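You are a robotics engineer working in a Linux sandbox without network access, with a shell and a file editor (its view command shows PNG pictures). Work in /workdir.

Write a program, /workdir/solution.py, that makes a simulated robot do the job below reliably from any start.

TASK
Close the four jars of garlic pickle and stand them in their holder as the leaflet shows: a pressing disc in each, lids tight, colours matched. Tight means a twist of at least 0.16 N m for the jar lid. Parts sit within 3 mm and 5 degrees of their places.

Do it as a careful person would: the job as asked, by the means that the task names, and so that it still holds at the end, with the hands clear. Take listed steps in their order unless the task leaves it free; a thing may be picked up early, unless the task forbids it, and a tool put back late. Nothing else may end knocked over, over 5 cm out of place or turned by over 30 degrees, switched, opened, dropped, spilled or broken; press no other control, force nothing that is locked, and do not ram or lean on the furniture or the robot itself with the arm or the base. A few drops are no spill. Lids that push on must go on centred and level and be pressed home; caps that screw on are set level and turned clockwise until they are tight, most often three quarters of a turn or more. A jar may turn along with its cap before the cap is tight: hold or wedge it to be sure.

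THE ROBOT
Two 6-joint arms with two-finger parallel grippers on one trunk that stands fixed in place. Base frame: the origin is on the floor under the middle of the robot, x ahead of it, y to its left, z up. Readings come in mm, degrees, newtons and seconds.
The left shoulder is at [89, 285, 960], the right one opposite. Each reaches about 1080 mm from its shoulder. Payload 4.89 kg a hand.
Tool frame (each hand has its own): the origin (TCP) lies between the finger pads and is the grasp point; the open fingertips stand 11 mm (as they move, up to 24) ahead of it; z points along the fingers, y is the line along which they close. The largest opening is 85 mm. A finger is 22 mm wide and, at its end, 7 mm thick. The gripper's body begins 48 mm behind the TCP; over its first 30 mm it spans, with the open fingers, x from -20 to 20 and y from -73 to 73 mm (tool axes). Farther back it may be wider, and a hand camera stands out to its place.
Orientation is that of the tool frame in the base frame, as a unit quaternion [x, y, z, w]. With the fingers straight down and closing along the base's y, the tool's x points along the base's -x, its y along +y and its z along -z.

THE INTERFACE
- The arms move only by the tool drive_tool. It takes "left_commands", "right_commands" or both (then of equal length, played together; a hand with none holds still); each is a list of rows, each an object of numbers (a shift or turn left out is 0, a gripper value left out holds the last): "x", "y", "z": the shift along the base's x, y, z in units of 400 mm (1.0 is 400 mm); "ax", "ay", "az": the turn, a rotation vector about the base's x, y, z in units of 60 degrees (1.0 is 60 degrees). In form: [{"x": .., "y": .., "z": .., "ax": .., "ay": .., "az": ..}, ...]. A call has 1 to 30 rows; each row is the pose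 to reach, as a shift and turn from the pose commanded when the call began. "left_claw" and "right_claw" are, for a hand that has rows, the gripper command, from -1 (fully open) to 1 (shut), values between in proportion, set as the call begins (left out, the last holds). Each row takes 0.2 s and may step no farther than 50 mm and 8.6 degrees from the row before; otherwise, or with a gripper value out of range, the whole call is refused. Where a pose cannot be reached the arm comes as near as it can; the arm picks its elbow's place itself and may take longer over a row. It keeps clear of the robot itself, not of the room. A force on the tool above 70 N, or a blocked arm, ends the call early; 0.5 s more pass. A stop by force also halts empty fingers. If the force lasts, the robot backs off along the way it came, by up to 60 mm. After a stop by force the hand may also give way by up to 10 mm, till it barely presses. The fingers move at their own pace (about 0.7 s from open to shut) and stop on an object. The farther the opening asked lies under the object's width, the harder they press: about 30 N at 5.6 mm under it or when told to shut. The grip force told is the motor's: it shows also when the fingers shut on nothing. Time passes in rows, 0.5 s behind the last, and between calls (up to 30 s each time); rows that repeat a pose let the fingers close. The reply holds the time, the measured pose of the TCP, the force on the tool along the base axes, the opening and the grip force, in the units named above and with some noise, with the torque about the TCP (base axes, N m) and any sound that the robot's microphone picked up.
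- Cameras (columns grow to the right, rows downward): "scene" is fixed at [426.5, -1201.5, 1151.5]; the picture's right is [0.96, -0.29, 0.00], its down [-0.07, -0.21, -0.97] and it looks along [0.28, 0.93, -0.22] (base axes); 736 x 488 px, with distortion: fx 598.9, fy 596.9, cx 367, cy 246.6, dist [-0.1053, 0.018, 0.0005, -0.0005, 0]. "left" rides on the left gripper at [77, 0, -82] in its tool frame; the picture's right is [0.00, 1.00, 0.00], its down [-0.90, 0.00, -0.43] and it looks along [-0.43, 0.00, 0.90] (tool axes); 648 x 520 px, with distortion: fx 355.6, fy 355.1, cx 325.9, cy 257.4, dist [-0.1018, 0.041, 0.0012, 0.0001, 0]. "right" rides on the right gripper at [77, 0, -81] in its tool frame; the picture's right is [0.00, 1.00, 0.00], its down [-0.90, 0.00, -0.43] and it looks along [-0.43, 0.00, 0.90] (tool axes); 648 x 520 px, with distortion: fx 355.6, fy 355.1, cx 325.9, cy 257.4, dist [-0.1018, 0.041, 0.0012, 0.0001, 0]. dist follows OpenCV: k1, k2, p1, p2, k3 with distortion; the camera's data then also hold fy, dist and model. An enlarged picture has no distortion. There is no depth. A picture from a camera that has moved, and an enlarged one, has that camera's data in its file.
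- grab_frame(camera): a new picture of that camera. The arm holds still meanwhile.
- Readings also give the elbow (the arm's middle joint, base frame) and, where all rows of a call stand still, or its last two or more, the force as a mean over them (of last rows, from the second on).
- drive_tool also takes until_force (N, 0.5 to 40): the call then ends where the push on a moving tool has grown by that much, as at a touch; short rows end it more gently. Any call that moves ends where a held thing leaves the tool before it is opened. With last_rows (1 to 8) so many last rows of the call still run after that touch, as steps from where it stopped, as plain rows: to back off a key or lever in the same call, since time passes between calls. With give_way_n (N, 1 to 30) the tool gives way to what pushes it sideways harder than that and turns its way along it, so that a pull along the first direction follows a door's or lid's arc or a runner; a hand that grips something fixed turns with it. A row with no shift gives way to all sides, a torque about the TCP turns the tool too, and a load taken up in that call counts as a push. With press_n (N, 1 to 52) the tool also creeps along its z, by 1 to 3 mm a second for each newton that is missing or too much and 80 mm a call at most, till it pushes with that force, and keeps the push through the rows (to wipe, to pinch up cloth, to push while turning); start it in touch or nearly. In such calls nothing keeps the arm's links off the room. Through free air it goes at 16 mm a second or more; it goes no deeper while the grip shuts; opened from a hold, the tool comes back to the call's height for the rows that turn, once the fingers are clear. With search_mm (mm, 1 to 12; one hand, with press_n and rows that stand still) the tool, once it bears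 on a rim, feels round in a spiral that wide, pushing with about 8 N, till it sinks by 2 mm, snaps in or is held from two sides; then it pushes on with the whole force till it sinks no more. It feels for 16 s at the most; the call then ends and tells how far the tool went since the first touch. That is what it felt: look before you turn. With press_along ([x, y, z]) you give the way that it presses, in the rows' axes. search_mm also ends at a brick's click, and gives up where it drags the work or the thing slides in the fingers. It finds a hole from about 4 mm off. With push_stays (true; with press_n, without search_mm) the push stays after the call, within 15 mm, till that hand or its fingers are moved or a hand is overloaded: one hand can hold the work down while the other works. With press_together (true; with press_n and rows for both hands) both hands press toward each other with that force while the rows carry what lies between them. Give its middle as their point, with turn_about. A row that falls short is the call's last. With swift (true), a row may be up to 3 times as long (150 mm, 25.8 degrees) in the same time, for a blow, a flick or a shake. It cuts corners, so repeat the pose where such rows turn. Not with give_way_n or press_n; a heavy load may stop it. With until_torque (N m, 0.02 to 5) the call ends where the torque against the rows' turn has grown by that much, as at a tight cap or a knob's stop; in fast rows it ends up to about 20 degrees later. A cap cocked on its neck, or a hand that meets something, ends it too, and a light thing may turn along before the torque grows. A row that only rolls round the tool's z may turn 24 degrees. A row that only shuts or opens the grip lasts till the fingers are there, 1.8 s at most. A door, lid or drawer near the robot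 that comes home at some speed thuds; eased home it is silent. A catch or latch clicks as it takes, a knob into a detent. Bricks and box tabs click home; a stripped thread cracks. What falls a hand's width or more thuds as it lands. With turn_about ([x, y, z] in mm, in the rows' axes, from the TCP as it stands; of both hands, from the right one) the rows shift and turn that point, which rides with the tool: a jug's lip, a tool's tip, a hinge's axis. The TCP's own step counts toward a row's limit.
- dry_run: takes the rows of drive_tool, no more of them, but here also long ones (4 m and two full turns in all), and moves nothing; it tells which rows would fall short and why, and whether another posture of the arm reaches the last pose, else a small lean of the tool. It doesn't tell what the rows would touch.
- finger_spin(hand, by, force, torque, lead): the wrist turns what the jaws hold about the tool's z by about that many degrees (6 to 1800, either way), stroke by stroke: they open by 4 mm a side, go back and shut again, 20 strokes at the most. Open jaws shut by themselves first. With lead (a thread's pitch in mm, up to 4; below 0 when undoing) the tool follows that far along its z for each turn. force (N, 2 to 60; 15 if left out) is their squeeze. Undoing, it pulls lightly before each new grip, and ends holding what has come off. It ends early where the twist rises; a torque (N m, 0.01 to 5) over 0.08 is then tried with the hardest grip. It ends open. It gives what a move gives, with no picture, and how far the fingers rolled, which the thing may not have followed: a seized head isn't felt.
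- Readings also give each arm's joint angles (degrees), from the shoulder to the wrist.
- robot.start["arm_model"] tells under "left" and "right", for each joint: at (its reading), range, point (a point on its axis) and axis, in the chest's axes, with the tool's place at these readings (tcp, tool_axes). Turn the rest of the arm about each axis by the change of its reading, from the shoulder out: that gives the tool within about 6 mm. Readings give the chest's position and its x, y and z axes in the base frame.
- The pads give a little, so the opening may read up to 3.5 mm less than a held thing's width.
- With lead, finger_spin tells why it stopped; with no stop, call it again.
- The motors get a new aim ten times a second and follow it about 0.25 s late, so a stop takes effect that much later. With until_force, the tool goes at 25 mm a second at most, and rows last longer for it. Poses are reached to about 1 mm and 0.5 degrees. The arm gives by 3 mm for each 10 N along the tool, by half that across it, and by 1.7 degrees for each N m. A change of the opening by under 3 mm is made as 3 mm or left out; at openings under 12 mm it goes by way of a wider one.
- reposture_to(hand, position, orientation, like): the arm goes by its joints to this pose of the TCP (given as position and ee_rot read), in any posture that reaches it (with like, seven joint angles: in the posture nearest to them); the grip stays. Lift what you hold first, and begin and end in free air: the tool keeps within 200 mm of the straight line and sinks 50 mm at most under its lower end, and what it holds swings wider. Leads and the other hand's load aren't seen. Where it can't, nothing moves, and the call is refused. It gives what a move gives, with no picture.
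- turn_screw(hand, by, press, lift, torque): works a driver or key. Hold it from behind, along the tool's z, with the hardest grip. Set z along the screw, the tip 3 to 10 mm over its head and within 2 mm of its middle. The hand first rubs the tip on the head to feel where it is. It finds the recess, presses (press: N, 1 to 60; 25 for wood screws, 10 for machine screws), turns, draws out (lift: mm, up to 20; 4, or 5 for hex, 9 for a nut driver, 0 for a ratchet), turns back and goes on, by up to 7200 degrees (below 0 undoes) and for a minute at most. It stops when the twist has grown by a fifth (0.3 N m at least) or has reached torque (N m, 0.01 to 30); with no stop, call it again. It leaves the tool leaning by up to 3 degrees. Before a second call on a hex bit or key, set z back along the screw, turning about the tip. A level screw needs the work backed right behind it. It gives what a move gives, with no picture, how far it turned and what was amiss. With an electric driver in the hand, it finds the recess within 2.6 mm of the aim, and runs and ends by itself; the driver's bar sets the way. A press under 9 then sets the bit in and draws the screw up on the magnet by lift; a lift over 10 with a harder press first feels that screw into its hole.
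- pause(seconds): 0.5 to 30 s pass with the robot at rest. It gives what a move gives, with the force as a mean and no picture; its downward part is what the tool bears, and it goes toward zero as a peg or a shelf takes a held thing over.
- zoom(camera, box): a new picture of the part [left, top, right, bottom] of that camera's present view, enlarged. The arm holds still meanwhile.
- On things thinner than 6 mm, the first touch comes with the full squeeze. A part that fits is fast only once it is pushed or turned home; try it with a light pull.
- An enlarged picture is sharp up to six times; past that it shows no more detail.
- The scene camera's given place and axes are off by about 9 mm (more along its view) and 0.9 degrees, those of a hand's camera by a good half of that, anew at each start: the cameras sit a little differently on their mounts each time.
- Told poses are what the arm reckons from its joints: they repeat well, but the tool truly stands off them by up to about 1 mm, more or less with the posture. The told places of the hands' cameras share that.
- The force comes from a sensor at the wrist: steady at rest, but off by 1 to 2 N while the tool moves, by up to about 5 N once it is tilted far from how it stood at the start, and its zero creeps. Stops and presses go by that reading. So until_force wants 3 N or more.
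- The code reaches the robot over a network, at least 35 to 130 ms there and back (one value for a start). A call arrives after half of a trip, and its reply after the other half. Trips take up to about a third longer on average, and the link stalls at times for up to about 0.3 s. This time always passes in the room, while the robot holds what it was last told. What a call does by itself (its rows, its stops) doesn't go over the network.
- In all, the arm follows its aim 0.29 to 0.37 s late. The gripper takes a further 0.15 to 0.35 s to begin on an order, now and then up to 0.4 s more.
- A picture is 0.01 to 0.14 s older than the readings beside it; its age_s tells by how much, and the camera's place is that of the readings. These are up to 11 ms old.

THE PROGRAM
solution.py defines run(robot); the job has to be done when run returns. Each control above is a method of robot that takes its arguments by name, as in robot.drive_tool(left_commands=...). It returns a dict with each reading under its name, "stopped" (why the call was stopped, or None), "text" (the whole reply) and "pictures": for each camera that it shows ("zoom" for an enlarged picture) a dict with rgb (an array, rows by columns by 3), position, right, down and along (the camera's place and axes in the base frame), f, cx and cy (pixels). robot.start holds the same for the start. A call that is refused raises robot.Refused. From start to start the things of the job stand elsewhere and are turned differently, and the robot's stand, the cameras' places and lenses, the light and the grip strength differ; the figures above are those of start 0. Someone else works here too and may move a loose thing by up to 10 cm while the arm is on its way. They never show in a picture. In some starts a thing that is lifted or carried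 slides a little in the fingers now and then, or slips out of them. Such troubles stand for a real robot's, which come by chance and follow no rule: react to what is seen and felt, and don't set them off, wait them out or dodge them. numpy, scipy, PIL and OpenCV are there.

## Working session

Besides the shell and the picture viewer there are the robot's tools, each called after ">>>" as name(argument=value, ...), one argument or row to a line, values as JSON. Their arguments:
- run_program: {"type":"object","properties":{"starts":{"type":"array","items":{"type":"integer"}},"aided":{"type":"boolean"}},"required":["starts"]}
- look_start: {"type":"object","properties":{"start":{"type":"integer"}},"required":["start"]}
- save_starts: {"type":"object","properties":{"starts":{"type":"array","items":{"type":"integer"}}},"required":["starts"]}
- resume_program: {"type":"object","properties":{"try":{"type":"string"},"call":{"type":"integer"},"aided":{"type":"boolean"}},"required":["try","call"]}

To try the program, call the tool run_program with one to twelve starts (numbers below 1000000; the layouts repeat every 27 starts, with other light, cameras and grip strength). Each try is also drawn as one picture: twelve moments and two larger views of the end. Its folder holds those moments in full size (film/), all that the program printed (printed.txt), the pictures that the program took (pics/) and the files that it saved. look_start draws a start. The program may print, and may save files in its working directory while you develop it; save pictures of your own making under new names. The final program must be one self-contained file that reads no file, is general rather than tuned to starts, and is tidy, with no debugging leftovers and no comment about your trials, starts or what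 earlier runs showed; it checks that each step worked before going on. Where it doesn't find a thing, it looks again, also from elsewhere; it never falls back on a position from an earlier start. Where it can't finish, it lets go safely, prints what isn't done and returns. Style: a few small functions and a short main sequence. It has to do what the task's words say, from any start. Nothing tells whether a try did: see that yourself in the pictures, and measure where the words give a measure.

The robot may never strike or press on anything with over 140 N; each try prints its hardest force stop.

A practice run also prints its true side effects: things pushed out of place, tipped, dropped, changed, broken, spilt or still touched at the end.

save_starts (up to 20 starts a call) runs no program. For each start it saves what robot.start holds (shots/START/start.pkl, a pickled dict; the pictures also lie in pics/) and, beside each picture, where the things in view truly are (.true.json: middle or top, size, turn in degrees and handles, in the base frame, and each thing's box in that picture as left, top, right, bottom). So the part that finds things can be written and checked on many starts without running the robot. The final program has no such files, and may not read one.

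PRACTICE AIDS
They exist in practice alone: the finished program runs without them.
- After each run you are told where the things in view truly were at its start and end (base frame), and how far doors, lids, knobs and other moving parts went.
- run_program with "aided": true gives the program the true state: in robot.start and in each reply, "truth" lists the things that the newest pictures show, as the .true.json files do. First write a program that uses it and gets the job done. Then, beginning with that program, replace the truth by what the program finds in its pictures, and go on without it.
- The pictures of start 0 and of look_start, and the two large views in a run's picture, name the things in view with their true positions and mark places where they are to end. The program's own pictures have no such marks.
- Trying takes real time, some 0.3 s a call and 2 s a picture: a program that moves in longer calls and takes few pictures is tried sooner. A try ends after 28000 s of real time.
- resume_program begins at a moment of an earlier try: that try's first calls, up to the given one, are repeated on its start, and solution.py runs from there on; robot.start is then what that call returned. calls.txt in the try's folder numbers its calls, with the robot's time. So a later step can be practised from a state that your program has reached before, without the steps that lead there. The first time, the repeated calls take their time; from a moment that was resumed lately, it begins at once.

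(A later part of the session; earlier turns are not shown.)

```bash
cd /workdir; cat src/a_head.py src/b_see.py
```

```text
"""Close four pickle jars and stand them in their holder, as the leaflet shows.

Lengths are in mm and angles in degrees, in the base frame. A thing's place is the middle of its underside.
"""
from contextlib import contextmanager, suppress
from dataclasses import dataclass, replace
from functools import cached_property
from itertools import product

import cv2
import numpy as np
from scipy.optimize import least_squares, linear_sum_assignment
from scipy.spatial.transform import Rotation

UP = np.array([0.0, 0.0, 1.0])
TABLE = 740.0
HOLDER_TOP, WELL_DEPTH, WELL_PITCH = TABLE + 24, 18.0, 72.0
PICKLE_LEVEL, LID_LOOSE, LID_TIGHT = 60.0, 72.7, 68.7  # heights of a disc and a lid over their jar's underside
LABEL = 31.5  # the height of its middle on a jar
THREAD_PITCH = 4.0
TIGHT = 0.16  # N m
TRAVEL, OVER_JARS = TABLE + 178, TABLE + 112  # heights at which the TCP and what it holds clear the jars
COLOURS = ("red", "yellow", "green", "blue")  # in the order of the wells
HUES = {"red": (0, 14), "yellow": (46, 13), "green": (135, 35), "blue": (220, 30), "wood": (25, 12),
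        "any": (0, 180)}


@dataclass(frozen=True)
class Shape:
    height: float
    radius: float
    circles: tuple  # (radius, height, weight) of the edges that a camera sees
    match: float  # how well they match at the least
    width: float = 52.0  # where the fingers take it
    depth: float = 40.0  # how far the fingertips reach below its top
    bite: float = 0.0  # how far they reach past the pads' first touch
    opening: float = 68.0  # of the fingers on their way down to it
    release: float = 61.0  # of the fingers when they let go
    waist: float = 42.0  # the height at which they take it when it has fallen over
    slack: float = 0.0  # how far it may then still lean when they let go


NECK = ((19.0, 66.0, 1), (19.2, 79.0, 1), (21.6, 79.0, 1))
SHAPES = {
    "well": Shape(WELL_DEPTH, 26.8, ((26.8, WELL_DEPTH, 1),), 0.8),
    "jar": Shape(79.0, 26.0, (*NECK, (26.0, 58.5, 1)), 0.6),
    "packed jar": Shape(79.0, 26.0, (*NECK, (17.6, 63.0, 0.5), (5.9, 78.0, 0.5)), 0.55),  # with its disc
    "capped jar": Shape(86.2, 26.0, ((24.9, 86.2, 1),), 0.8, depth=47.0),  # its lid is set on but not turned
    "closed jar": Shape(82.2, 26.0, ((24.9, 82.2, 1),), 0.8, depth=43.0),
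    "disc": Shape(18.0, 17.5, ((17.6, 3.0, 1), (5.9, 18.0, 1)), 0.64, 12.0, 8.0, 2.8, 28.0, 16.0, 1.5, 40.0),
    "lid": Shape(13.5, 25.0, ((24.9, 13.5, 1),), 0.8, 50.0, 11.5, 2.8, 64.0, 59.0, 6.8, 60.0),
}


@dataclass(eq=False)
class Thing:
    kind: str
    colour: str  # a disc goes by the colour of its jar
    place: np.ndarray = None  # None while it is not known
    seated: bool = False  # in the holder
    axis: np.ndarray = None  # toward its top, if it has fallen over
    doubtful: bool = False  # its top may be at the other end

    @property
    def shape(self):
        shape = SHAPES[self.kind]
        if self.axis is None:
            return shape
        width = 2 * shape.radius
        return replace(shape, width=width, depth=40.0, opening=width + 22, release=width + 10)

    def __str__(self):
        return f"{self.colour} {self.kind}"


def heading(angle):
    """The level unit vector at this angle from the base's x."""
    a = np.radians(angle)
    return np.stack([np.cos(a), np.sin(a), 0 * a], -1)


def azimuth_of(vector):
    return np.degrees(np.arctan2(vector[1], vector[0]))


def unit(vectors):
    return vectors / np.linalg.norm(vectors, axis=-1, keepdims=True)


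RING = heading(np.arange(0, 360, 5.0))


# ---------------------------------------------------------------- seeing

class Picture:
    """A hand camera's picture. Its colours are scaled so that the table is (1, 1, 1)."""

    def __init__(self, data, mount, grey):
        self.rgb = data["rgb"].astype(np.float32) / np.float32(grey)
        self.told_place = np.array(data["position"], float)
        self.told_axes = Rotation.from_matrix(np.array([data["right"], data["down"], data["along"]]).T).as_matrix()
        self.focus = np.array([data["f"], data.get("fy", data["f"])])
        self.middle = np.array([data["cx"], data["cy"]])
        self.dist = data.get("dist", np.zeros(5))
        self.correct(mount)

    def correct(self, mount):
        """Apply the shift and turn by which the camera sits off its told place."""
        self.place = self.told_place + self.told_axes @ mount[:3]
        self.axes = self.told_axes @ Rotation.from_rotvec(mount[3:], degrees=True).as_matrix()
        return self

    def pixels(self, points):
        q = (points - self.place) @ self.axes
        x, y = np.clip(np.moveaxis(q[..., :2] / np.maximum(q[..., 2:], 1), -1, 0), -1.5, 1.5)
        k1, k2, p1, p2, _ = self.dist
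        r = x * x + y * y
        gain = 1 + k1 * r + k2 * r * r
        return self.middle + self.focus * np.stack([x * gain + 2 * p1 * x * y + p2 * (r + 2 * x * x),
                                                    y * gain + 2 * p2 * x * y + p1 * (r + 2 * y * y)], -1)

    def sample(self, points, image=None):
        """The image's values at a 2-D array of points; NaN outside the picture."""
        return cv2.remap(self.rgb if image is None else image, self.pixels(points).astype(np.float32), None,
                         cv2.INTER_LINEAR, borderValue=(np.nan,) * 4)

    @cached_property
    def masks(self):
        """For each colour: 1 where a whole picture shows it, 0 where not, NaN where the open fingers are."""
        rgb = cv2.GaussianBlur(self.rgb, (0, 0), 0.7)
        masks = {name: has_colour(rgb, name) for name in HUES}
        light = rgb.mean(-1)
        table = np.where(masks["any"] | (light < 0.6), 1, light)
        relative = light * 100 / cv2.medianBlur(np.clip(table * 100, 1, 255).astype(np.uint8), 91)
        masks["white"] = cv2.morphologyEx(np.uint8(~masks["any"] & (relative > 1.16)), cv2.MORPH_CLOSE, np.ones((15, 15)))
        masks["solid"] = has_colour(cv2.GaussianBlur(rgb, (0, 0), 1.5), "any", 0.1) | (abs(relative - 0.9) > 0.33)
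        masks["light"] = light * ~masks["any"]
        slope = np.hypot(*np.gradient(np.log(light + 0.15)))
        masks["edges"] = slope / (slope + 0.02)
        row, column = np.indices(light.shape)
        hidden = (row > self.middle[1] + 55) & (abs(column - self.middle[0]) > 105)
        return {name: np.where(hidden, np.nan, mask).astype(np.float32) for name, mask in masks.items()}


def has_colour(rgb, name, least=0.22):
    hue, saturation, value = np.moveaxis(cv2.cvtColor(np.nan_to_num(rgb), cv2.COLOR_RGB2HSV), -1, 0)
    middle, spread = HUES[name]
    return (saturation > least) & (value > 0.12) & (abs((hue - middle + 180) % 360 - 180) <= spread)


def edge_strength(picture, places, circles, gap):
    """How strongly the picture shows those circles round each of the places."""
    total = 0.0
    for radius, height, weight in circles:
        inner, outer = (picture.sample(places[:, None] + height * UP + RING * (radius + d)) for d in (-gap, gap))
        step = np.nan_to_num(np.linalg.norm(np.log((outer + 0.15) / (inner + 0.15)), axis=-1))
        total += weight * (step / (step + 0.15)).mean(1)
    return total / sum(weight for _, _, weight in circles)


def fit(picture, circles, place, room):
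    """Where the circles match best and how well, within a room (across the picture, along it, up) round a place."""
    along, best = unit(np.cross(UP, picture.axes[:, 0])), place[None]
    for step, gap, keep in ((1.0, 1.0, 40), (0.33, 0.5, 1), (0.1, 0.4, 1)):
        shifts = np.stack(np.meshgrid(*(np.arange(-n, n + 1) * step for n in np.round(np.divide(room, step)))), -1)
        places = (best[:, None] + shifts.reshape(-1, 3) @ [np.cross(along, UP), along, UP]).reshape(-1, 3)
        strength = edge_strength(picture, places, circles, gap)
        best, room = places[np.argsort(-strength)[:keep]], np.minimum(room, np.array([0.7, 0.7, 1.0]) * step)
    return best[0], 2 * strength.max() - edge_strength(picture, best + 2.5 * RING[::9], circles, gap).mean()


JAR_LOOK = ("solid", 24, 60)  # colour, radius and height of the round patch by which a jar is found
ALL_ROUND = np.arange(0, 360, 22.5)
CELL = 2.0
GRID = np.stack(np.meshgrid(np.arange(580, 1220, CELL), np.arange(-560, 640, CELL), [0.0], indexing="ij"), -1)[:, :, 0]


def plan_views(pictures, colour, height):
    """Each picture's mask of that colour, as seen from above on a level plane."""
    return np.array([p.sample(GRID + height * UP, p.masks[colour]) for p in pictures])


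def agreed(views):
    """The share of the pictures that show the colour at each cell, among those that see the cell."""
    return np.nansum(views, 0) / np.maximum(np.isfinite(views).sum(0), 1).astype(np.float32)


def roundness(pictures, colour, radius, height):
    """How well the pictures agree on a round patch of that colour at each cell. Glare or a jar may spoil one."""
    r = np.hypot(*np.mgrid[-17:18, -17:18]) * CELL
    inside, outside = r < radius - 2, (r > radius + 2) & (r < radius + 8)
    kernel = inside / inside.sum() - 0.7 * outside / outside.sum()
    views = plan_views(pictures, colour, TABLE + height)
    seen = np.array([cv2.erode(np.isfinite(view).astype(np.uint8), inside.astype(np.uint8)) for view in views]) > 0
    scores = np.array([cv2.filter2D(np.nan_to_num(view), -1, kernel) for view in views])
    count = seen.sum(0)
    worst = np.where(seen, scores, 1).min(0) * (count > 2)
    return ((scores * seen).sum(0) - worst) / np.maximum(count - (count > 2), 2)


def wells_of(holder):
    """The places of the wells' floors for a holder (x, y of the middle of its row of wells, turn)."""
    return np.array([holder[0], holder[1], HOLDER_TOP - WELL_DEPTH]) + np.outer(
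        np.arange(-1.5, 2) * WELL_PITCH, heading(holder[2]))


def holder_axes(holder, points):
    """Coordinates along the holder from its red end to its blue, and across it away from its labels."""
    offset = points - [holder[0], holder[1], 0]
    return offset @ heading(holder[2]), offset @ heading(holder[2] + 90)


def find_holder(pictures):
    """Match the wooden block and its strip of coloured labels; None if they are not there."""
    wood, *labels = (agreed(plan_views(pictures, name, HOLDER_TOP)) for name in ("wood",) + COLOURS)
    patch = np.stack([*np.mgrid[-85:86, -85:86] * CELL, np.zeros((171, 171))], -1)

    def match(turn):
        along, across = holder_axes((0, 0, turn), patch)
        block = (abs(along) < 148) & (abs(across - 3) < 33)
        border = (abs(along) < 165) & (abs(across + 8) < 62) & ~((abs(along) < 153) & (abs(across + 8) < 49))
        score = cv2.filter2D(wood, -1, block / block.sum() - border / border.sum())
        for k, view in enumerate(labels):
            label = (abs(along - (k - 1.5) * WELL_PITCH) < 26) & (abs(across + 41) < 6)
            score += cv2.filter2D(view, -1, label / label.sum() / 4)
        return score.max(), (*GRID.reshape(-1, 3)[score.argmax(), :2], turn)

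    turn = max(map(match, range(-180, 180, 8)))[1][2]
    score, holder = max(map(match, range(turn - 6, turn + 7, 2)))
    return np.array(holder) if score > 0.9 else None


def fit_mount(pictures, holder):
    """Find how a camera sits on its mount from the wells in pictures taken with different rolls of the hand."""
    guess = np.r_[np.zeros(6), holder]
    for span, least in ((22, 0.35), (12, 0.45), (6, 0.6), (3, 0.7)):
        seen = []
        for picture in pictures:
            for k, well in enumerate(wells_of(guess[6:])):
                place, match = fit(picture.correct(guess[:6]), SHAPES["well"].circles, well, (span, span, 0))
                if match > least:
                    seen.append((picture, k, picture.pixels(place + WELL_DEPTH * UP)))
        if len(seen) < 8:
            return None

        def misses(x):
            rims = wells_of(x[6:]) + WELL_DEPTH * UP
            return np.concatenate([p.correct(x[:6]).pixels(rims[k]) - pixel for p, k, pixel in seen])

        guess = least_squares(misses, guess, loss="soft_l1", f_scale=0.3).x
    return (guess[:6], guess[6:]) if np.median(abs(misses(guess))) < 0.5 else None


def label_votes(pictures, jar):
    """How much of each colour the pictures show on the stripes of a jar's label."""
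    votes = np.zeros(len(COLOURS))
    for picture in pictures:
        facing = RING[RING @ (picture.place - jar) > 90]
        if len(facing):
            rgb = picture.sample(jar + facing * SHAPES["jar"].radius + np.outer([15, 18, 37, 40], UP)[:, None])
            votes += [has_colour(rgb, name).sum() for name in COLOURS]
    return votes / max(votes.sum(), 1)


def find_leaflet(pictures, holder):
    """The cells behind the leaflet's foot, which is a long step up in brightness."""
    light = agreed(plan_views(pictures, "light", TABLE + 2))
    before = np.roll(light, 6, 0)
    foot = (light > 1.15) & (light > 1.2 * before) & (before > 0.55) & (GRID[..., 0] > holder[0])
    _, patches, sizes, _ = cv2.connectedComponentsWithStats(foot.astype(np.uint8))
    wide = np.flatnonzero(sizes[1:, cv2.CC_STAT_WIDTH] * CELL > 70) + 1
    return np.maximum.accumulate(np.isin(patches, wide), 0)


def on_rings(pictures, mask, middles, axes, radius, offsets, spokes=(-65, -35, 0, 35, 65)):
    """How much of a mask the pictures show on rings at offsets along some axes. Spoke 0 faces the camera."""
    values = []
    for picture in pictures:
        aside = unit(np.cross(axes, picture.place - middles))
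        arc = radius * heading(spokes)[:, :2] @ np.stack([np.cross(aside, axes), aside], 1)
        values += [picture.sample((middles + offset * axes)[:, None] + arc, picture.masks[mask]) for offset in offsets]
    values = np.hstack(values)
    return np.nansum(values, 1) / np.maximum(np.isfinite(values).sum(1), 3 * len(spokes) * len(offsets))


def banding(pictures, colour, labels, axes):
    """How well the pictures show a label's two stripes, the pale band between them and the pickle beyond."""
    stripes, between, pickle = (on_rings(pictures, mask, labels, axes, 26, offsets) for mask, offsets in (
        (colour, (-14.5, -8, 8, 14.5)), (colour, (-3.5, 3.5)), ("solid", (-22.5, 22.5))))
    return (stripes - between) * pickle


def find_fallen(pictures, free, jar):
    """Give a jar its place and axis if it lies on the free cells, by refining many guesses."""
    chance = np.random.default_rng(0)
    cells = GRID[free & (agreed(plan_views(pictures, jar.colour, TABLE + 45)) > 0.4)]
    if not len(cells):
        return
    labels = chance.choice(cells, 12000) + np.outer(TABLE + 26 + abs(chance.normal(0, 15, 12000)), UP)
    axes = unit(chance.normal(0, (1, 1, 0.4), labels.shape))
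    for spread in np.geomspace(5, 0.3, 13):
        lowest = labels[:, 2] - LABEL * abs(axes[:, 2]) - jar.shape.radius * np.hypot(axes[:, 0], axes[:, 1])
        scores = banding(pictures, jar.colour, labels, axes) * (lowest > TABLE - 4)
        best = np.argsort(-scores)[:40].repeat(25)
        label, axis = labels[best[0]], axes[best[0]]
        labels = labels[best] + chance.normal(0, spread, (len(best), 3))
        axes = unit(axes[best] + chance.normal(0, spread / 30, labels.shape))
    mouths = on_rings(pictures, "edges" if jar.kind == "jar" else jar.colour, label, np.array([axis, -axis]), 21.6,
                      (38.5, 42.5, 46.5))
    dbg("  fallen?", jar, f"{scores.max():.2f}", label, (axis * 100).round(), (mouths * 100).round())  # DBG
    if scores.max() > 0.55 and abs(axis[2]) < 0.9:
        jar.axis, jar.doubtful = axis if mouths[0] > mouths[1] else -axis, np.ptp(mouths) < 0.12
        jar.place = label - LABEL * jar.axis


def find_perched(pictures, well, jar):
    """Give a lidded jar its place and axis if it leans in its well or stands on the well's rim."""
    near = np.linalg.norm((GRID - well)[..., :2], axis=-1) < 60
    heights = np.arange(86, 114, 4)
    scores = np.array([roundness(pictures, jar.colour, 25, height)[near] for height in heights])
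    level, cell = np.unravel_index(scores.argmax(), scores.shape)
    top = GRID[near][cell] + (TABLE + heights[level]) * UP
    dbg("  perched?", jar, f"{scores.max():.2f}", top, top - well)  # DBG
    if scores.max() > 0.6 and np.linalg.norm(top - well - jar.shape.height * UP) > 12:
        jar.axis = unit(top - well)
        jar.place = top - jar.shape.height * jar.axis


def find_overturned(pictures, free, disc):
    """Give a disc its place and axis if it lies on its rim and its knob on the free cells."""
    white = cv2.dilate(agreed(plan_views(pictures, "white", TABLE + 20)), np.ones((15, 15)))
    cells = GRID.reshape(-1, 3)[np.argsort(-roundness(pictures, "edges", 21, 12) * white * free, None)[:300]]
    plates = (cells + (TABLE + 14.5) * UP).repeat(36, 0)
    axes = np.tile(unit(RING[::2] - 0.84 * UP), (len(cells), 1))
    rings = ((1, "edges", 17.5, 0), (-1, "edges", 26, 0), (1, "light", 16, 0), (-1, "light", 21, 0),  # the rim
             (0.3, "edges", 6, 15), (-0.3, "edges", 6, -18))  # the knob
    scores = sum(weight * on_rings(pictures, mask, plates, axes, radius, [offset], ALL_ROUND)
                 for weight, mask, radius, offset in rings)
    best = np.argsort(-scores)[:10]
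    dbg("  overturned?", f"{scores.max():.2f}", plates[best].mean(0), (100 * axes[best].mean(0)).round())  # DBG
    if scores.max() > 0.4:
        disc.axis = unit(axes[best].mean(0))
        disc.place = plates[best].mean(0) - disc.shape.waist * disc.axis


def shows_inside(pictures, lid):
    """Whether a lid lies upside down, which shows by the edges of its inner wall."""
    top = lid.place + lid.shape.height * UP
    wall, floor = (on_rings(pictures, "edges", top, UP[None], radius, [0], ALL_ROUND)[0] for radius in (16, 6))
    dbg("  inside?", lid, f"{wall - floor:.2f}")  # DBG
    return wall - floor > 0.08


def clear_of(things):
    """The cells that none of these things covers."""
    free = np.ones(GRID.shape[:2], bool)
    for thing in things:
        if thing.place is not None:
            middle = thing.place + (0 if thing.axis is None else thing.shape.height / 2 * thing.axis)
            free &= np.linalg.norm((GRID - middle)[..., :2], axis=-1) > thing.shape.radius + 9
    return free


def find_loose(pictures, free, things):
    """Give the things their places if they stand upright on the free cells."""
    looks = {t: ("white", 17.5, 3) if t.kind == "disc" else (t.colour, 25, 12) if t.kind == "lid" else JAR_LOOK
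             for t in things}
    scores = {look: roundness(pictures, *look) * free for look in set(looks.values())}
    if JAR_LOOK in scores:  # a jar reaches down to the table
        scores[JAR_LOOK] *= cv2.blur(agreed(plan_views(pictures, "solid", TABLE + 15)), (15, 15))
    found = {look: [] for look in scores}
    while scores:
        look = max(scores, key=lambda look: scores[look].max())
        if scores[look].max() < (0.53 if look == JAR_LOOK else 0.75):
            del scores[look]
            continue
        found[look].append(GRID.reshape(-1, 3)[scores[look].argmax()] + TABLE * UP)
        dbg("  found", look[0], found[look][-1][:2], round(float(scores[look].max()), 2))  # DBG
        distance = np.linalg.norm(GRID[..., :2] - found[look][-1][:2], axis=-1)
        scores = {other: score * (distance > look[1] + other[1] - 2) for other, score in scores.items()
                  if len(found[other]) < list(looks.values()).count(other)}
    for look, places in found.items():
        alike = [t for t in things if looks[t] == look]
        places.sort(key=lambda place: -place[1])
        if look == JAR_LOOK and places:
            votes = np.array([label_votes(pictures, place) for place in places])
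            pairs = zip(*linear_sum_assignment(-votes[:, [COLOURS.index(t.colour) for t in alike]]))
        else:  # if one is missing, it is the one that was last in hand
            pairs = enumerate(range(len(alike) - len(places), len(alike)))
        for j, k in pairs:
            alike[k].place = places[j]
```

```bash
cd /workdir; cat src/c_hand.py src/z_dbg.py
```

```text
# ---------------------------------------------------------------- moving

class Setback(Exception):
    """A step did not go as it should."""


def orientation(angles):
    """The tool's axes with the fingers leaning toward an azimuth by a tilt, and rolled about themselves.

    At roll 0 the camera is under the leaning hand, at 180 over it; the fingers close level in both.
    """
    azimuth, tilt, roll = angles
    return Rotation.from_euler("ZYZ", [azimuth, -tilt, roll], degrees=True).as_matrix() @ np.diag([-1.0, 1.0, -1.0])


def fingertip(opening):
    """How far the fingertips stand ahead of the TCP."""
    return 11 + 0.93 * (np.sqrt(57.15 ** 2 - (opening / 2 - 4.9) ** 2) - 43)


def grasp_point(thing, angles):
    """The TCP that puts the pads of a leaning hand across the middle of a thing."""
    shape, tilt, tip = thing.shape, np.radians(abs(angles[1])), fingertip(thing.shape.width)
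    over_corner = tip * np.cos(tilt) + 11 * np.sin(tilt)
    if thing.axis is not None:
        tcp = thing.place + shape.waist * thing.axis - (tip - 0.4 * shape.radius) * orientation(angles)[:, 2]
        return np.r_[tcp[:2], max(tcp[2], TABLE + 2 + over_corner)]
    corner = thing.place + (shape.height - shape.depth) * UP - shape.bite / np.tan(tilt) * heading(angles[0])
    return corner + over_corner * UP - (tip * np.sin(tilt) - 11 * np.cos(tilt)) * heading(angles[0])


def hand_spheres(opening):
    """Spheres (x, y, z, radius) in the tool frame that cover the fingers, the gripper and its camera."""
    half, tip = opening / 2, fingertip(opening)
    links = [((half + 4, tip - 4), (half + 6, tip - 30), 7, 4.5), ((half + 8, tip - 30), (half + 26, tip - 51), 7, 7),
             ((half + 26, tip - 51), (62, -76), 7, 7), ((half + 8, tip - 45), (13, -77), 13, 7),
             ((14, -85), (14, -100), 0, 30), ((0, -125), (0, -242), 0, 42)]
    spheres = [(x, side * y, z, radius) for start, end, wide, radius in links for y, z in np.linspace(start, end, 5)
               for x in {-wide, wide} for side in (-1, 1)]
    return np.array(spheres + [(82, 0, -105, 22)] + [(-42, y, z, 16) for y in (-13, 13) for z in (-100, -120)])


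class Hand:
    CAMERA = np.array([77.0, 0.0, -81.5])

    def __init__(self, robot, name):
        self.robot, self.name, self.side = robot, name, 1 if name == "left" else -1
        self.shoulder = np.array(robot.start["arm_model"][name]["point"][0]) + robot.start["chest position"]
        self.read(robot.start)
        self.angles = np.array([0.0, 0.0, np.degrees(np.arctan2(-self.axes[0, 1], self.axes[1, 1]))])
        self.mount, self.grey = np.zeros(6), None
        self.view = None  # the camera's place and axes in the tool frame, with its lens

    def read(self, reply):
        self.place = np.array(reply[self.name + "_position"], float)
        self.axes = Rotation.from_quat(reply[self.name + "_ee_rot"]).as_matrix()
        self.opening = reply[self.name + "_gripper_width"]
        self.force = np.array(reply[self.name + "_ft_force"])  # DBG
        self.twists = {name: reply[name + "_moment"][2] for name in ("left", "right")}  # about the upright
        return reply

    def own(self, azimuth, tilt, roll=180):
        """Angles given for the left hand, mirrored for the right."""
        return np.array([self.side * azimuth, tilt, self.side * roll], float)

    def drive(self, steps, opening=None, **options):
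        """Drive through steps (shift, turn) from the present pose. Tells why it stopped early, if it did."""
        if opening is not None:
            options[self.name + "_claw"] = 1 - 2 * opening / 85
        rows = [dict(zip(("x", "y", "z", "ax", "ay", "az"), [*shift / 400, *turn / 60])) for shift, turn in steps]
        reply = self.read(self.robot.drive_tool(**{self.name + "_commands": rows}, **options))
        dbg_reply(self, reply)  # DBG
        return reply["stopped"]

    def move(self, place, angles=None, step=40.0, **options):
        """Go along a straight line. Tells why it stopped early, if it did."""
        angles = self.angles if angles is None else angles
        count = int(max(np.linalg.norm(place - self.place) / step, abs(angles - self.angles).sum() / 7.5)) + 1
        path = list(zip(np.linspace(self.place, place, count + 1), np.linspace(self.angles, angles, count + 1)))[1:]
        for first in range(0, count, 20):
            part = path[first:first + 20]
            stopped = self.drive([(p - self.place, Rotation.from_matrix(orientation(a) @ self.axes.T).as_rotvec(True))
                                  for p, a in part + part[-1:]], **options)
            self.angles = min([self.angles] + [a for _, a in part], key=lambda a: abs(orientation(a) - self.axes).sum())
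            if stopped:
                return stopped
        self.angles = angles
        return None

    def turn(self, centre, angle, step, sink=0.0, **options):
        """Swing the leaning hand round an upright axis, along the lids' thread and lower by sink."""
        turns = np.linspace(0, angle, int(abs(angle) / step) + 2)[1:]
        steps = [((THREAD_PITCH * turn / 360 - sink) * UP, turn * UP) for turn in [*turns, angle]]
        stopped = self.drive(steps, turn_about=(centre - self.place).tolist(), **options)
        self.angles = np.r_[azimuth_of(self.axes[:, 2]), self.angles[1:]]
        return stopped

    def press(self, **options):
        self.drive([(np.zeros(3), np.zeros(3))] * 8, press_n=9, press_along=[0, 0, -1], **options)

    def go(self, place, angles=None, **options):
        """Move through free air."""
        stopped = self.move(np.array(place, float), angles, **options)
        if stopped or np.linalg.norm(self.place - place) > 6:
            raise Setback(f"the {self.name} hand did not get there: {stopped}")

    def grip(self, opening):
        self.drive([(np.zeros(3), np.zeros(3))], opening)

    def holds(self, thing):
        return abs(self.opening - thing.shape.width + 0.5) < 3

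    def rise(self, height):
        if self.place[2] < height - 1:
            self.move(np.r_[self.place[:2], height])

    def picture(self, around=None, radius=0.0):
        """A whole picture, or an enlarged one of what lies within the radius of some points."""
        if around is None:
            data = self.robot.grab_frame(camera=self.name)["pictures"][self.name]
            if self.grey is None:
                self.grey = np.median(data["rgb"][:300].reshape(-1, 3), 0)
            self.view = Picture(data, self.mount, self.grey), self.place, self.axes
            dbg_pic(self, data)  # DBG
            return Picture(data, self.mount, self.grey)
        last, place, axes = self.view
        points = (np.reshape(around, (-1, 1, 3)) + RING * radius).reshape(-1, 3)
        pixels = last.pixels((points - self.place) @ self.axes @ axes.T + place)
        size = np.array(last.rgb.shape[1::-1])
        half = np.clip((np.ptp(pixels, axis=0) / size).max(), 0.2, 1) * size / 2
        middle = np.clip((pixels.min(0) + pixels.max(0)) / 2, half, size - half)
        box = np.r_[middle - half, middle + half].round().astype(int).tolist()
        data = self.robot.zoom(camera=self.name, box=box)["pictures"]["zoom"]
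        dbg_pic(self, data)  # DBG
        return Picture(data, self.mount, self.grey)

    def wrist(self, place, angles):
        """Spheres round the wrist's first joint at this pose, or None if the arm cannot take it."""
        axes = orientation(angles)
        centre = place - 242 * axes[:, 2] - self.shoulder
        bearing = azimuth_of(centre) + self.side * np.degrees(np.arcsin(134 / np.hypot(*centre[:2])))
        across = heading(bearing + 90)
        link = unit(np.cross(axes[:, 2], across))
        joint = centre - 100 * link
        roll = azimuth_of([axes[:, 0] @ link, axes[:, 0] @ across])
        roll += 360 * round((angles[0] - roll) / 360)  # as far as the last joint is wound
        if np.hypot(joint @ heading(bearing), joint[2]) > 808 or not -349 < self.side * roll < -11:
            return None
        return np.c_[self.shoulder + joint + np.outer([0, 50, 100, 145], self.side * across), np.full(4, 55)]

    def crowding(self, thing, angles, obstacles):
        """How near the hand comes to groups of columns (x, y, radius, top) at a grasp: 0 is free, inf out of reach."""
        tcp = grasp_point(thing, angles)
        wrist = self.wrist(tcp, angles)
        if wrist is None or self.wrist(np.r_[tcp[:2], TRAVEL], angles) is None:
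            return np.inf
        spheres = hand_spheres(thing.shape.opening)
        spheres = np.r_[np.c_[tcp + spheres[:, :3] @ orientation(angles).T, spheres[:, 3]], wrist][:, None]
        cost = 0.0
        for columns in obstacles:
            aside = np.linalg.norm(spheres[..., :2] - columns[:, :2], axis=-1) - columns[:, 2]
            gaps = np.hypot(np.maximum(aside, 0), np.maximum(spheres[..., 2] - columns[:, 3], 0)) - spheres[..., 3]
            cost += (10 - gaps.min(initial=10)) ** 2
        return cost


import pickle, time
np.set_printoptions(precision=1, suppress=True, linewidth=200)
OUT = open("out.txt", "w"); LOG = []; STATE = {"clock": 0, "truth": None, "calls": 0}
def dbg(*a): print(f"{STATE['clock']:.0f}", *a, file=OUT, flush=True)
class Spy:
    def __init__(s, robot): s._r = robot; s.start = robot.start; s.Refused = robot.Refused
    def __getattr__(s, n):
        def call(**k):
            r = getattr(s._r, n)(**k); STATE["calls"] += 1
            if "clock" in r: STATE["clock"] = r["clock"]
            if n in ("grab_frame", "zoom"): STATE["truth"] = r.get("truth")
            return r
        return call
def dbg_reply(hand, r):
    extra = {k: v for k, v in r.items() if not k.startswith(("left", "right", "chest", "text", "truth", "pictures", "clock", "stopped"))}
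    st = r["stopped"]
    if st and ("as much as was asked" in st or "amount asked" in st) and "(hand" not in st: st = None
    if extra or st: dbg("  !", hand.name, f"call {STATE['calls']}", st or "", extra or "")
def dbg_pic(hand, data):
    d = dict(data); d["rgb"] = cv2.imencode(".png", data["rgb"])[1]
    LOG.append(dict(hand=hand.name, cam=d, mount=hand.mount, grey=hand.grey, place=hand.place, axes=hand.axes, angles=hand.angles, opening=hand.opening, truth=STATE["truth"], call=STATE["calls"]))
def nearest(kind, place):
    T = [t for t in STATE["truth"] or [] if t["name"].endswith(kind.split()[-1])]
    return min(T, key=lambda t: np.hypot(*(np.array(t["centre"][:2]) - place[:2]))) if T else None
def versus(kind, place):
    t = nearest(kind, place)
    return "" if t is None else f"err {place - [*t['centre'][:2], t['foot_top_z'][0]]} tilt {t['tilt']} yaw {t['yaw']:.0f}"
def dbg_fit(tag, thing, guess, place, strength, un=None):
    LOG[-1].update(tag=tag, kind=thing.kind, colour=thing.colour, guess=guess, found=place)
    dbg(f"{tag}#{len(LOG)-1} c{STATE['calls']}", thing, place, "moved", place - guess, f"s {strength:.2f}" + (f" was {un:.2f}" if un else ""), versus(thing.kind, place))
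def dbg_tag(t): LOG[-1]["tag"] = t
def dbg_survey(job):
    dbg(f"survey#{len(LOG)-1}", [(t.kind, t.colour, int(t.place[0]), int(t.place[1])) for t in job.things.values() if t.place is not None and not t.seated])
def dbg_truth(job, place):
    T = job.robot.grab_frame(camera="scene").get("truth") or []
    dbg("truth", [(t["name"].split()[-1], *[int(x) for x in t["centre"]], int(t["yaw"]), t["tilt"]) for t in T if place is None or np.hypot(*(np.array(t["centre"][:2]) - place[:2])) < 20])
_run = run
def run(robot):
    t = time.time()
    try: _run(Spy(robot))
    finally:
        dbg("end; calls", STATE["calls"], "real", round(time.time() - t)); pickle.dump(LOG, open("log.pkl", "wb"))
```

```bash
cd /workdir; cat src/d_job.py
```

```text
# ---------------------------------------------------------------- handling

def close_up(hand, shape, place, margin):
    """An enlarged picture of a thing that is within a margin of a place."""
    return hand.picture(place + np.outer([0, shape.height], UP), shape.radius + margin + 4)


def measure(hand, thing, guess, span=12.0, rise=0.0, doubt=0.0):
    """A thing's exact place, up to span aside from a guess and rise above or below it."""
    place, match = fit(close_up(hand, thing.shape, guess, span), thing.shape.circles, guess, (span, span, rise))
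    dbg_fit("look", thing, guess, place, match)  # DBG
    if match < thing.shape.match + doubt:
        raise Setback(f"the {thing} is not where it should be")
    return place


def check_grip(hand, thing):
    if not hand.holds(thing):
        raise Setback(f"the {thing} is not between the fingers")


def hover(hand, thing, angles):
    """Bring the open fingers to a little above a thing."""
    tcp = grasp_point(thing, angles)
    hand.go(np.r_[tcp[:2], TRAVEL], angles, opening=thing.shape.opening)
    hand.go(tcp + (thing.shape.depth + 16) * UP, step=25)


def straddle(hand, thing):
    """Lower the hovering fingers round a thing."""
    tcp = grasp_point(thing, hand.angles)
    hand.go(tcp + (thing.shape.depth + 8) * UP)
    hand.move(tcp, step=4, until_force=4)
    if hand.place[2] > tcp[2] + 3:
        raise Setback(f"the fingers met something over the {thing}")


@contextmanager
def holding(hand, thing):
    """Grip the thing under the hovering hand; in the end let go of it where it rests, whatever has happened."""
    try:
        straddle(hand, thing)
        hand.grip(0)
        check_grip(hand, thing)
        yield
    except Setback:
        if hand.holds(thing):
            hand.move(np.r_[hand.place[:2], TABLE + 20], step=4, until_force=4)
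        raise
    finally:
        hand.grip(thing.shape.release)
        hand.move(hand.place + (thing.shape.depth + 6) * UP, step=10)
        hand.rise(TRAVEL)


def lift(hand, thing):
    hand.go(hand.place + 24 * UP, step=8)
    check_grip(hand, thing)
    hand.go(np.r_[hand.place[:2], TRAVEL], step=25)
    check_grip(hand, thing)


def as_gripped(hand, thing):
    """Where a thing sits in the tool frame once the closing fingers have centred it."""
    place, match = fit(close_up(hand, thing.shape, thing.place, 3), thing.shape.circles, thing.place, (3, 0.7, 0))
    dbg_fit("held", thing, thing.place, place, match)  # DBG
    return (place - hand.place) @ hand.axes


def as_slid(hand, thing, held):
    """Where a thing sits in the tool frame now, for it may have slid between the fingers."""
    check_grip(hand, thing)
    guess = hand.place + hand.axes @ held
    picture = close_up(hand, thing.shape, guess, 10)
    unmoved = fit(picture, thing.shape.circles, guess, (0.3, 0.3, 0))[1]
    place, match = max((fit(picture, thing.shape.circles, guess - 11 * UP, (0.4, along, 19)) for along in (0.3, 8)),
                       key=lambda found: found[1])
    dbg_fit("held", thing, guess, place if match > unmoved + 0.08 else guess, match, unmoved)  # DBG
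    return (place - hand.place) @ hand.axes if match > unmoved + 0.08 else held


def look_at_seat(hand, thing, held, seat, angles):
    """Measure a seat from as far short of it as lets the camera see it past what the hand holds."""
    axes, ahead = orientation(angles), heading(angles[0])
    camera = axes @ hand.CAMERA
    edges = axes @ held + thing.shape.radius * ahead + np.outer([0, thing.shape.height], UP) - camera
    drop = hand.place[2] + camera[2] - seat.place[2] - seat.shape.height
    short = camera @ ahead + max(edges @ ahead / -edges[:, 2]) * drop + seat.shape.radius + 16
    hand.go(np.r_[seat.place[:2], hand.place[2]] - short * ahead, angles)
    seat.seated = False
    seat.place, seat.seated = measure(hand, seat, seat.place, span=15), True


def set_down(hand, thing, held, place, angles, entry):
    """Lower what the hand holds to a place; over the last entry mm it has to fit."""
    hand.go(np.r_[(place - orientation(angles) @ held)[:2], hand.place[2]], angles)
    held = as_slid(hand, thing, held)
    tcp = place - orientation(angles) @ held
    hand.go(tcp + (entry + 10) * UP, step=25)
    hand.move(tcp - 4 * UP, step=2.2, until_force=4)
    dbg("down", thing, hand.place - tcp, hand.force)  # DBG
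    for easing in ({}, {"search_mm": 4}, {}):
        if hand.place[2] < tcp[2] + 2:
            return
        hand.press(**easing)
        dbg("searched", easing, hand.place - tcp, hand.force)  # DBG
        if (hand.place + hand.axes @ as_slid(hand, thing, held) - place)[2] < 1 + entry / 4:
            return
    raise Setback(f"the {thing} does not go down")


def screw(hand, steady, lid, sweep):
    """Turn a straddled lid clockwise, stroke by stroke, until the hand that steadies its jar feels it go tight."""
    start, rest, twists = hand.angles, hand.twists[steady.name], [0.0]

    def is_tight():  # at the end of the thread the twist jumps, or else the fingers slip
        return twists[-1] > 3 * TIGHT or sum(twist > 1.5 * TIGHT for twist in twists) > 30

    for _ in range(12):
        hand.grip(0)
        check_grip(hand, lid)
        hand.turn(lid.place, -sweep, 4.0, sink=1.0, until_torque=0.15)
        dbg("stroke", hand.angles[0].round(), hand.force, round(rest - hand.twists[steady.name], 2))  # DBG
        for _ in range(int(hand.angles[0] - start[0] + sweep)):
            hand.turn(lid.place, -1.0, 2.0)
            twists.append(rest - hand.twists[steady.name])
            if is_tight():
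                break
        dbg("  fine", hand.angles[0].round(1), " ".join(f"{t:.2f}" for t in twists[1:]))  # DBG
        turned = start[0] - hand.angles[0]
        hand.grip(lid.shape.release)
        lid.place = lid.place - THREAD_PITCH * turned / 360 * UP
        if is_tight():
            return
        hand.turn(lid.place, turned, 7.5)
        hand.go(grasp_point(lid, start), start)
    raise Setback(f"the {lid} does not get tight")


# ---------------------------------------------------------------- the job

TILTS = (25, 32, 40, 47, 54)
AZIMUTHS = np.arange(10, -111, -8.0)  # for the left hand
BENCH = np.array([670.0, 30.0, TABLE])  # where both hands have room round one jar


class Job:
    def __init__(self, robot):
        self.robot = robot
        self.hands = self.left, self.right = Hand(robot, "left"), Hand(robot, "right")
        self.holder = self.leaflet = None
        self.things = {(kind, colour): Thing(kind, colour) for kind in ("jar", "disc", "lid") for colour in COLOURS}
        self.jars = [self.things["jar", colour] for colour in COLOURS]
        self.surveyed = False

    def well(self, colour):
        return Thing("well", colour, wells_of(self.holder)[COLOURS.index(colour)])

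    def park(self, hand):
        if np.linalg.norm(hand.place[:2] - [560, hand.side * 430]) > 10:
            hand.rise(TRAVEL)
            hand.go([560, hand.side * 430, TABLE + 270], hand.own(-30, 20, abs(hand.angles[2])), opening=85)

    def use(self, hand):
        """Get the other hand out of this one's way."""
        self.park(self.right if hand is self.left else self.left)
        hand.rise(TRAVEL)

    def calibrate(self, hand):
        """Find the holder, and from its wells how this hand's camera sits."""
        self.use(hand)
        for x, y in ((720, 100), (680, 0), (760, 200)):
            hand.go([x, 45 + hand.side * y, TABLE + 310], hand.own(0, 15, 0), opening=85)
            holder = find_holder([hand.picture()])
            if holder is None:
                continue
            pictures = []
            for angles in (hand.own(-15, 15, -70), hand.own(-15, 20, 80), hand.own(-45, 25)):
                sight = hand.CAMERA + 250 * np.array([-0.27, 0, 0.96])
                hand.go([holder[0], holder[1] + hand.side * 35, HOLDER_TOP] - orientation(angles) @ sight, angles)
                pictures.append(hand.picture())
            found = fit_mount(pictures, holder)
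            if found:
                hand.mount, self.holder = found
                dbg("mount", hand.name, *found)  # DBG
                return
        raise Setback("the holder is not to be seen")

    def scan(self, hand, shift):
        self.use(hand)
        pictures = []
        for x, y in ((590, 110), (730, 90), (860, 100), (860, 370), (730, 390), (590, 370)):
            hand.go([x - shift / 2, 45 + hand.side * (y + shift), TABLE + 310], hand.own(y / 12 - 45, 25), opening=85)
            pictures.append(hand.picture())
            dbg_tag("scan")  # DBG
        return pictures

    def survey(self, shift):
        """Look over the whole table with both hands, from places that are shifted by so much."""
        pictures = []
        for hand in self.hands:
            if not hand.mount.any():
                self.calibrate(hand)
            pictures += self.scan(hand, shift)
        holder = find_holder(pictures)
        dbg("holder", holder, self.holder)  # DBG
        if holder is not None and abs(wells_of(holder) - wells_of(self.holder)).max() > 6:
            self.holder = holder
        for jar in self.jars:
            if jar.seated:
                jar.place = self.well(jar.colour).place
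        self.leaflet = find_leaflet(pictures, self.holder)
        self.locate(pictures, [thing for thing in self.things.values() if not thing.seated])
        self.surveyed = True
        dbg_survey(self)  # DBG

    def locate(self, pictures, things):
        """Find things on the table, whether they stand or have fallen over."""
        along, across = holder_axes(self.holder, GRID)
        table = cv2.dilate(np.uint8(self.leaflet), np.ones((15, 15))) == 0
        free = table & ((abs(along) > 160) | (abs(across + 8) > 56))
        for thing in things:
            thing.place, thing.axis, thing.doubtful = None, None, False
            if thing.kind.endswith("jar"):
                find_fallen(pictures, table, thing)
        find_loose(pictures, free & clear_of(things), [thing for thing in things if thing.place is None])
        for thing in things:
            if thing.place is None and thing.kind == "disc":
                find_overturned(pictures, free & clear_of(things), thing)
            elif thing.place is None and thing.kind in ("capped jar", "closed jar"):
                find_perched(pictures, self.well(thing.colour).place, thing)
            elif thing.place is not None and thing.kind == "lid" and shows_inside(pictures, thing):
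                thing.place, thing.axis = thing.place + thing.shape.height * UP, -UP

    def obstacles(self, exempt):
        """Everything on the table but what stands at one place, as groups of upright columns (x, y, radius, top)."""
        groups = [np.array([[*t.place[:2], t.shape.radius, t.place[2] + t.shape.height]]) for t in self.things.values()
                  if t.place is not None and np.linalg.norm(t.place[:2] - exempt[:2]) > 15]
        along, across = holder_axes(self.holder, GRID)
        block = ((abs(along) < 150) & (abs(across + 8) < 46)) * (HOLDER_TOP - TABLE)
        for heights in (block, np.minimum(np.cumsum(self.leaflet, 0) * CELL * 1.4, 270)):
            cells, tops = GRID[::4, ::4], heights[::4, ::4]
            groups.append(np.c_[cells[tops > 0][:, :2], np.full((tops > 0).sum(), 4), TABLE + tops[tops > 0]])
        return groups

    def plan(self, thing, *places):
        """The hand, and its angles at each place, that carry a thing upright with the most room."""
        best = (np.inf,)
        for tilt in TILTS:
            for hand in self.hands:
                cost, poses = 1.5 * (tilt - TILTS[0]) - 0.01 * hand.side * sum(p[1] - 45 for p in places), []
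                for place in places:
                    if cost >= best[0]:
                        break
                    obstacles, there = self.obstacles(place), replace(thing, place=place)
                    costs = [hand.crowding(there, hand.own(azimuth, tilt), obstacles) + 0.02 * abs(azimuth + 45)
                             for azimuth in AZIMUTHS]
                    cost += min(costs)
                    poses.append(hand.own(AZIMUTHS[np.argmin(costs)], tilt))
                if cost < best[0]:
                    best = (cost, hand, *poses)
        if best[0] == np.inf:
            raise Setback("it is out of reach")
        dbg("plan", round(best[0], 1), best[1].name, *best[2:])  # DBG
        self.use(best[1])
        return best[1:]

    def carry(self, thing, seat, rise=0.0, entry=0.0):
        """Move a thing to a rise over a seat's place, or else leave it where it was; then look that it is there."""
        if thing.place is None:  # not on the table, so it may have got there already
            hand, angles = self.plan(thing, seat.place + rise * UP)
            hand.go(np.r_[seat.place[:2], TRAVEL], angles, opening=thing.shape.opening)
            thing.place = measure(hand, thing, seat.place + rise * UP, span=6, doubt=0.1)
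            return
        hand, at_thing, at_seat = self.plan(thing, thing.place, seat.place + rise * UP)
        hover(hand, thing, at_thing)
        thing.seated = False
        thing.place = measure(hand, thing, thing.place)
        with holding(hand, thing):
            held = as_gripped(hand, thing)
            try:
                lift(hand, thing)
                held = as_slid(hand, thing, held)
                hand.rise(OVER_JARS - (hand.axes @ held)[2])
                if seat.kind in SHAPES:
                    look_at_seat(hand, thing, held, seat, at_seat)
                set_down(hand, thing, held, seat.place + rise * UP, at_seat, entry)
            except Setback:
                if hand.holds(thing):
                    hand.rise(max(TRAVEL, OVER_JARS - (hand.axes @ held)[2]))
                    set_down(hand, thing, held, thing.place, at_thing, WELL_DEPTH)
                raise
        thing.place = measure(hand, thing, seat.place + rise * UP, span=6)

    def plan_righting(self, thing, spot):
        """The hand, its angles at a fallen thing, and the tilt that stands it up; 0 if it has to be regrasped."""
        sure = not thing.doubtful or abs(thing.place[0] - BENCH[0]) < 40
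        best, obstacles = (np.inf,), self.obstacles(thing.place)
        for hand, azimuth, tilt in product(self.hands, range(-370, -30, 10), range(-45, 50, 5)):
            angles = hand.own(azimuth, tilt)
            askew = abs(thing.axis @ heading(angles[0] + 90))
            if askew > 0.4 or hand.wrist(np.r_[spot[:2], TRAVEL], angles * [1, 0, 1]) is None:
                continue
            fall = (azimuth_of([thing.axis[2], thing.axis @ heading(angles[0])]) + 135) % 360 - 135
            final = tilt + fall - thing.shape.slack
            final, cost = (final, final ** 2 / 100) if sure and 0 < final <= 75 else (0, 200)
            cost += hand.crowding(thing, angles, obstacles) + 150 * askew + tilt ** 2 / 70
            if cost < best[0]:
                best = (cost, hand, angles, final)
        if best[0] == np.inf:
            raise Setback(f"the fallen {thing} is out of reach")
        dbg("righting", thing, round(best[0], 1), best[1].name, *best[2:])  # DBG
        self.use(best[1])
        return best[1:]

    def set_upright(self, thing):
        """Stand a fallen thing at a free spot, or lay it there so that the next grasp can."""
        others = [t.place for t in self.things.values() if t is not thing and t.place is not None]
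        spot = max((BENCH + [0, y, 0] for y in (0, 90, -90)),
                   key=lambda spot: min([100] + [np.linalg.norm(spot - place) for place in others]))
        hand, angles, tilt = self.plan_righting(thing, spot)
        above, self.surveyed = np.r_[spot[:2], TRAVEL], False
        hand.go(above, hand.own(-45, 0))
        hand.go(above, angles * [1, 0, 1])
        hover(hand, thing, angles)
        with holding(hand, thing):
            lift(hand, thing)
            for angles in (angles * [1, 0, 1], hand.own(-40, 0), hand.own(-40, tilt)):
                hand.go(above, angles)
                check_grip(hand, thing)
            hand.go(spot + 90 * UP, step=25)
            hand.move(spot + 20 * UP, step=3, until_force=4)
            dbg("righted", hand.place, hand.force)  # DBG
        hand.go(hand.place, hand.own(-40, TILTS[0]))

    def stand(self, jar):
        self.carry(jar, self.well(jar.colour), entry=WELL_DEPTH)
        jar.seated = True

    def add_disc(self, jar):
        self.carry(self.things["disc", jar.colour], jar, PICKLE_LEVEL, 19.0)
        del self.things["disc", jar.colour]
        jar.kind = "packed jar"

    def add_lid(self, jar):
        self.carry(self.things["lid", jar.colour], jar, LID_LOOSE, 7.0)
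        del self.things["lid", jar.colour]
        jar.kind = "capped jar"

    def tighten(self, jar):
        """Take a jar out to where the right hand can hold it while the left turns its lid."""
        left, right = self.hands
        if jar.place is None:
            self.stand(jar)
        if np.linalg.norm(jar.place - BENCH) > 15:
            self.carry(jar, Thing("bench", "", BENCH))
        lid = Thing("lid", jar.colour, jar.place + (LID_LOOSE - 2) * UP)
        self.use(left)
        hover(left, lid, left.own(-65, TILTS[0]))
        lid.place = measure(left, lid, lid.place, rise=4)
        angles = right.own(-80, 50, 0)
        along = orientation(angles)[:, 2]
        tcp = np.r_[lid.place[:2], TABLE + 35] - 8 * along
        aside = tcp - 100 * along + [0, -80, 80]
        right.go(aside, angles, opening=80)
        try:
            right.go(tcp - 70 * along)
            right.move(tcp, step=5, until_force=5)
            right.grip(0)
            dbg("hold", right.place - tcp, right.opening, right.force)  # DBG
            check_grip(right, jar)
            lid.place = measure(left, lid, lid.place, span=6, rise=2)
            straddle(left, lid)
            screw(left, right, lid, sweep=60.0)
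        finally:
            left.grip(lid.shape.opening)
            right.grip(80)
            right.move(tcp - 70 * along, step=15)
            right.go(aside)
            right.go([560, -430, TABLE + 270], right.own(-30, 20))
            left.move(np.r_[left.place[:2], TABLE + 130], step=10)
        if measure(left, lid, lid.place, span=6, rise=6)[2] > TABLE + LID_TIGHT + 2.5:
            raise Setback(f"the {lid} is stiff but not down")
        jar.kind = "closed jar"

    def to_do(self):
        """The steps that can be taken now, each with its thing: first what has gone amiss, then as in the leaflet."""
        stages = (("jar", self.add_disc), ("packed jar", self.add_lid), ("capped jar", self.tighten))
        return ([(self.set_upright, thing) for thing in self.things.values() if thing.axis is not None]
                + [(self.stand, jar) for jar in self.jars if not jar.seated and jar.kind != "capped jar"]
                + [(step, jar) for kind, step in stages for jar in self.jars if jar.kind == kind])

    def work(self):
        """Take step after step, with a new look over the table after each setback. Tells whether all is done."""
        for shift in (0, 0, 40, -40) * 6:
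            try:
                if not self.surveyed:
                    self.survey(shift)
                while self.surveyed and self.to_do():
                    step, thing = self.to_do()[0]
                    dbg("==", step.__name__, thing.colour)  # DBG
                    step(thing)
                if self.surveyed:
                    return True
            except (Setback, self.robot.Refused) as setback:
                print(f"Setback: {setback}.")
                dbg("SETBACK", setback)  # DBG
                dbg_truth(self, None)  # DBG
                self.surveyed = False
                for hand in self.hands:
                    hand.rise(TRAVEL)
        return False

    def finish(self):
        """Take the hands clear and tell how far each jar has got."""
        for hand in self.hands:
            with suppress(Setback, self.robot.Refused):
                self.park(hand)
        lacks = {"jar": "a disc and a lid", "packed jar": "a lid", "capped jar": "a tight lid"}
        for jar in self.jars:
            if jar.kind in lacks:
                print(f"Not done: the {jar.colour} jar lacks {lacks[jar.kind]}.")
            if not jar.seated:
                print(f"Not done: the {jar.colour} jar is not in its well.")


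def run(robot):
    job = Job(robot)
    if job.work():
        for jar in job.jars:  # look once more that each is in its well
            jar.seated, jar.place = False, None
        job.work()
    job.finish()
```

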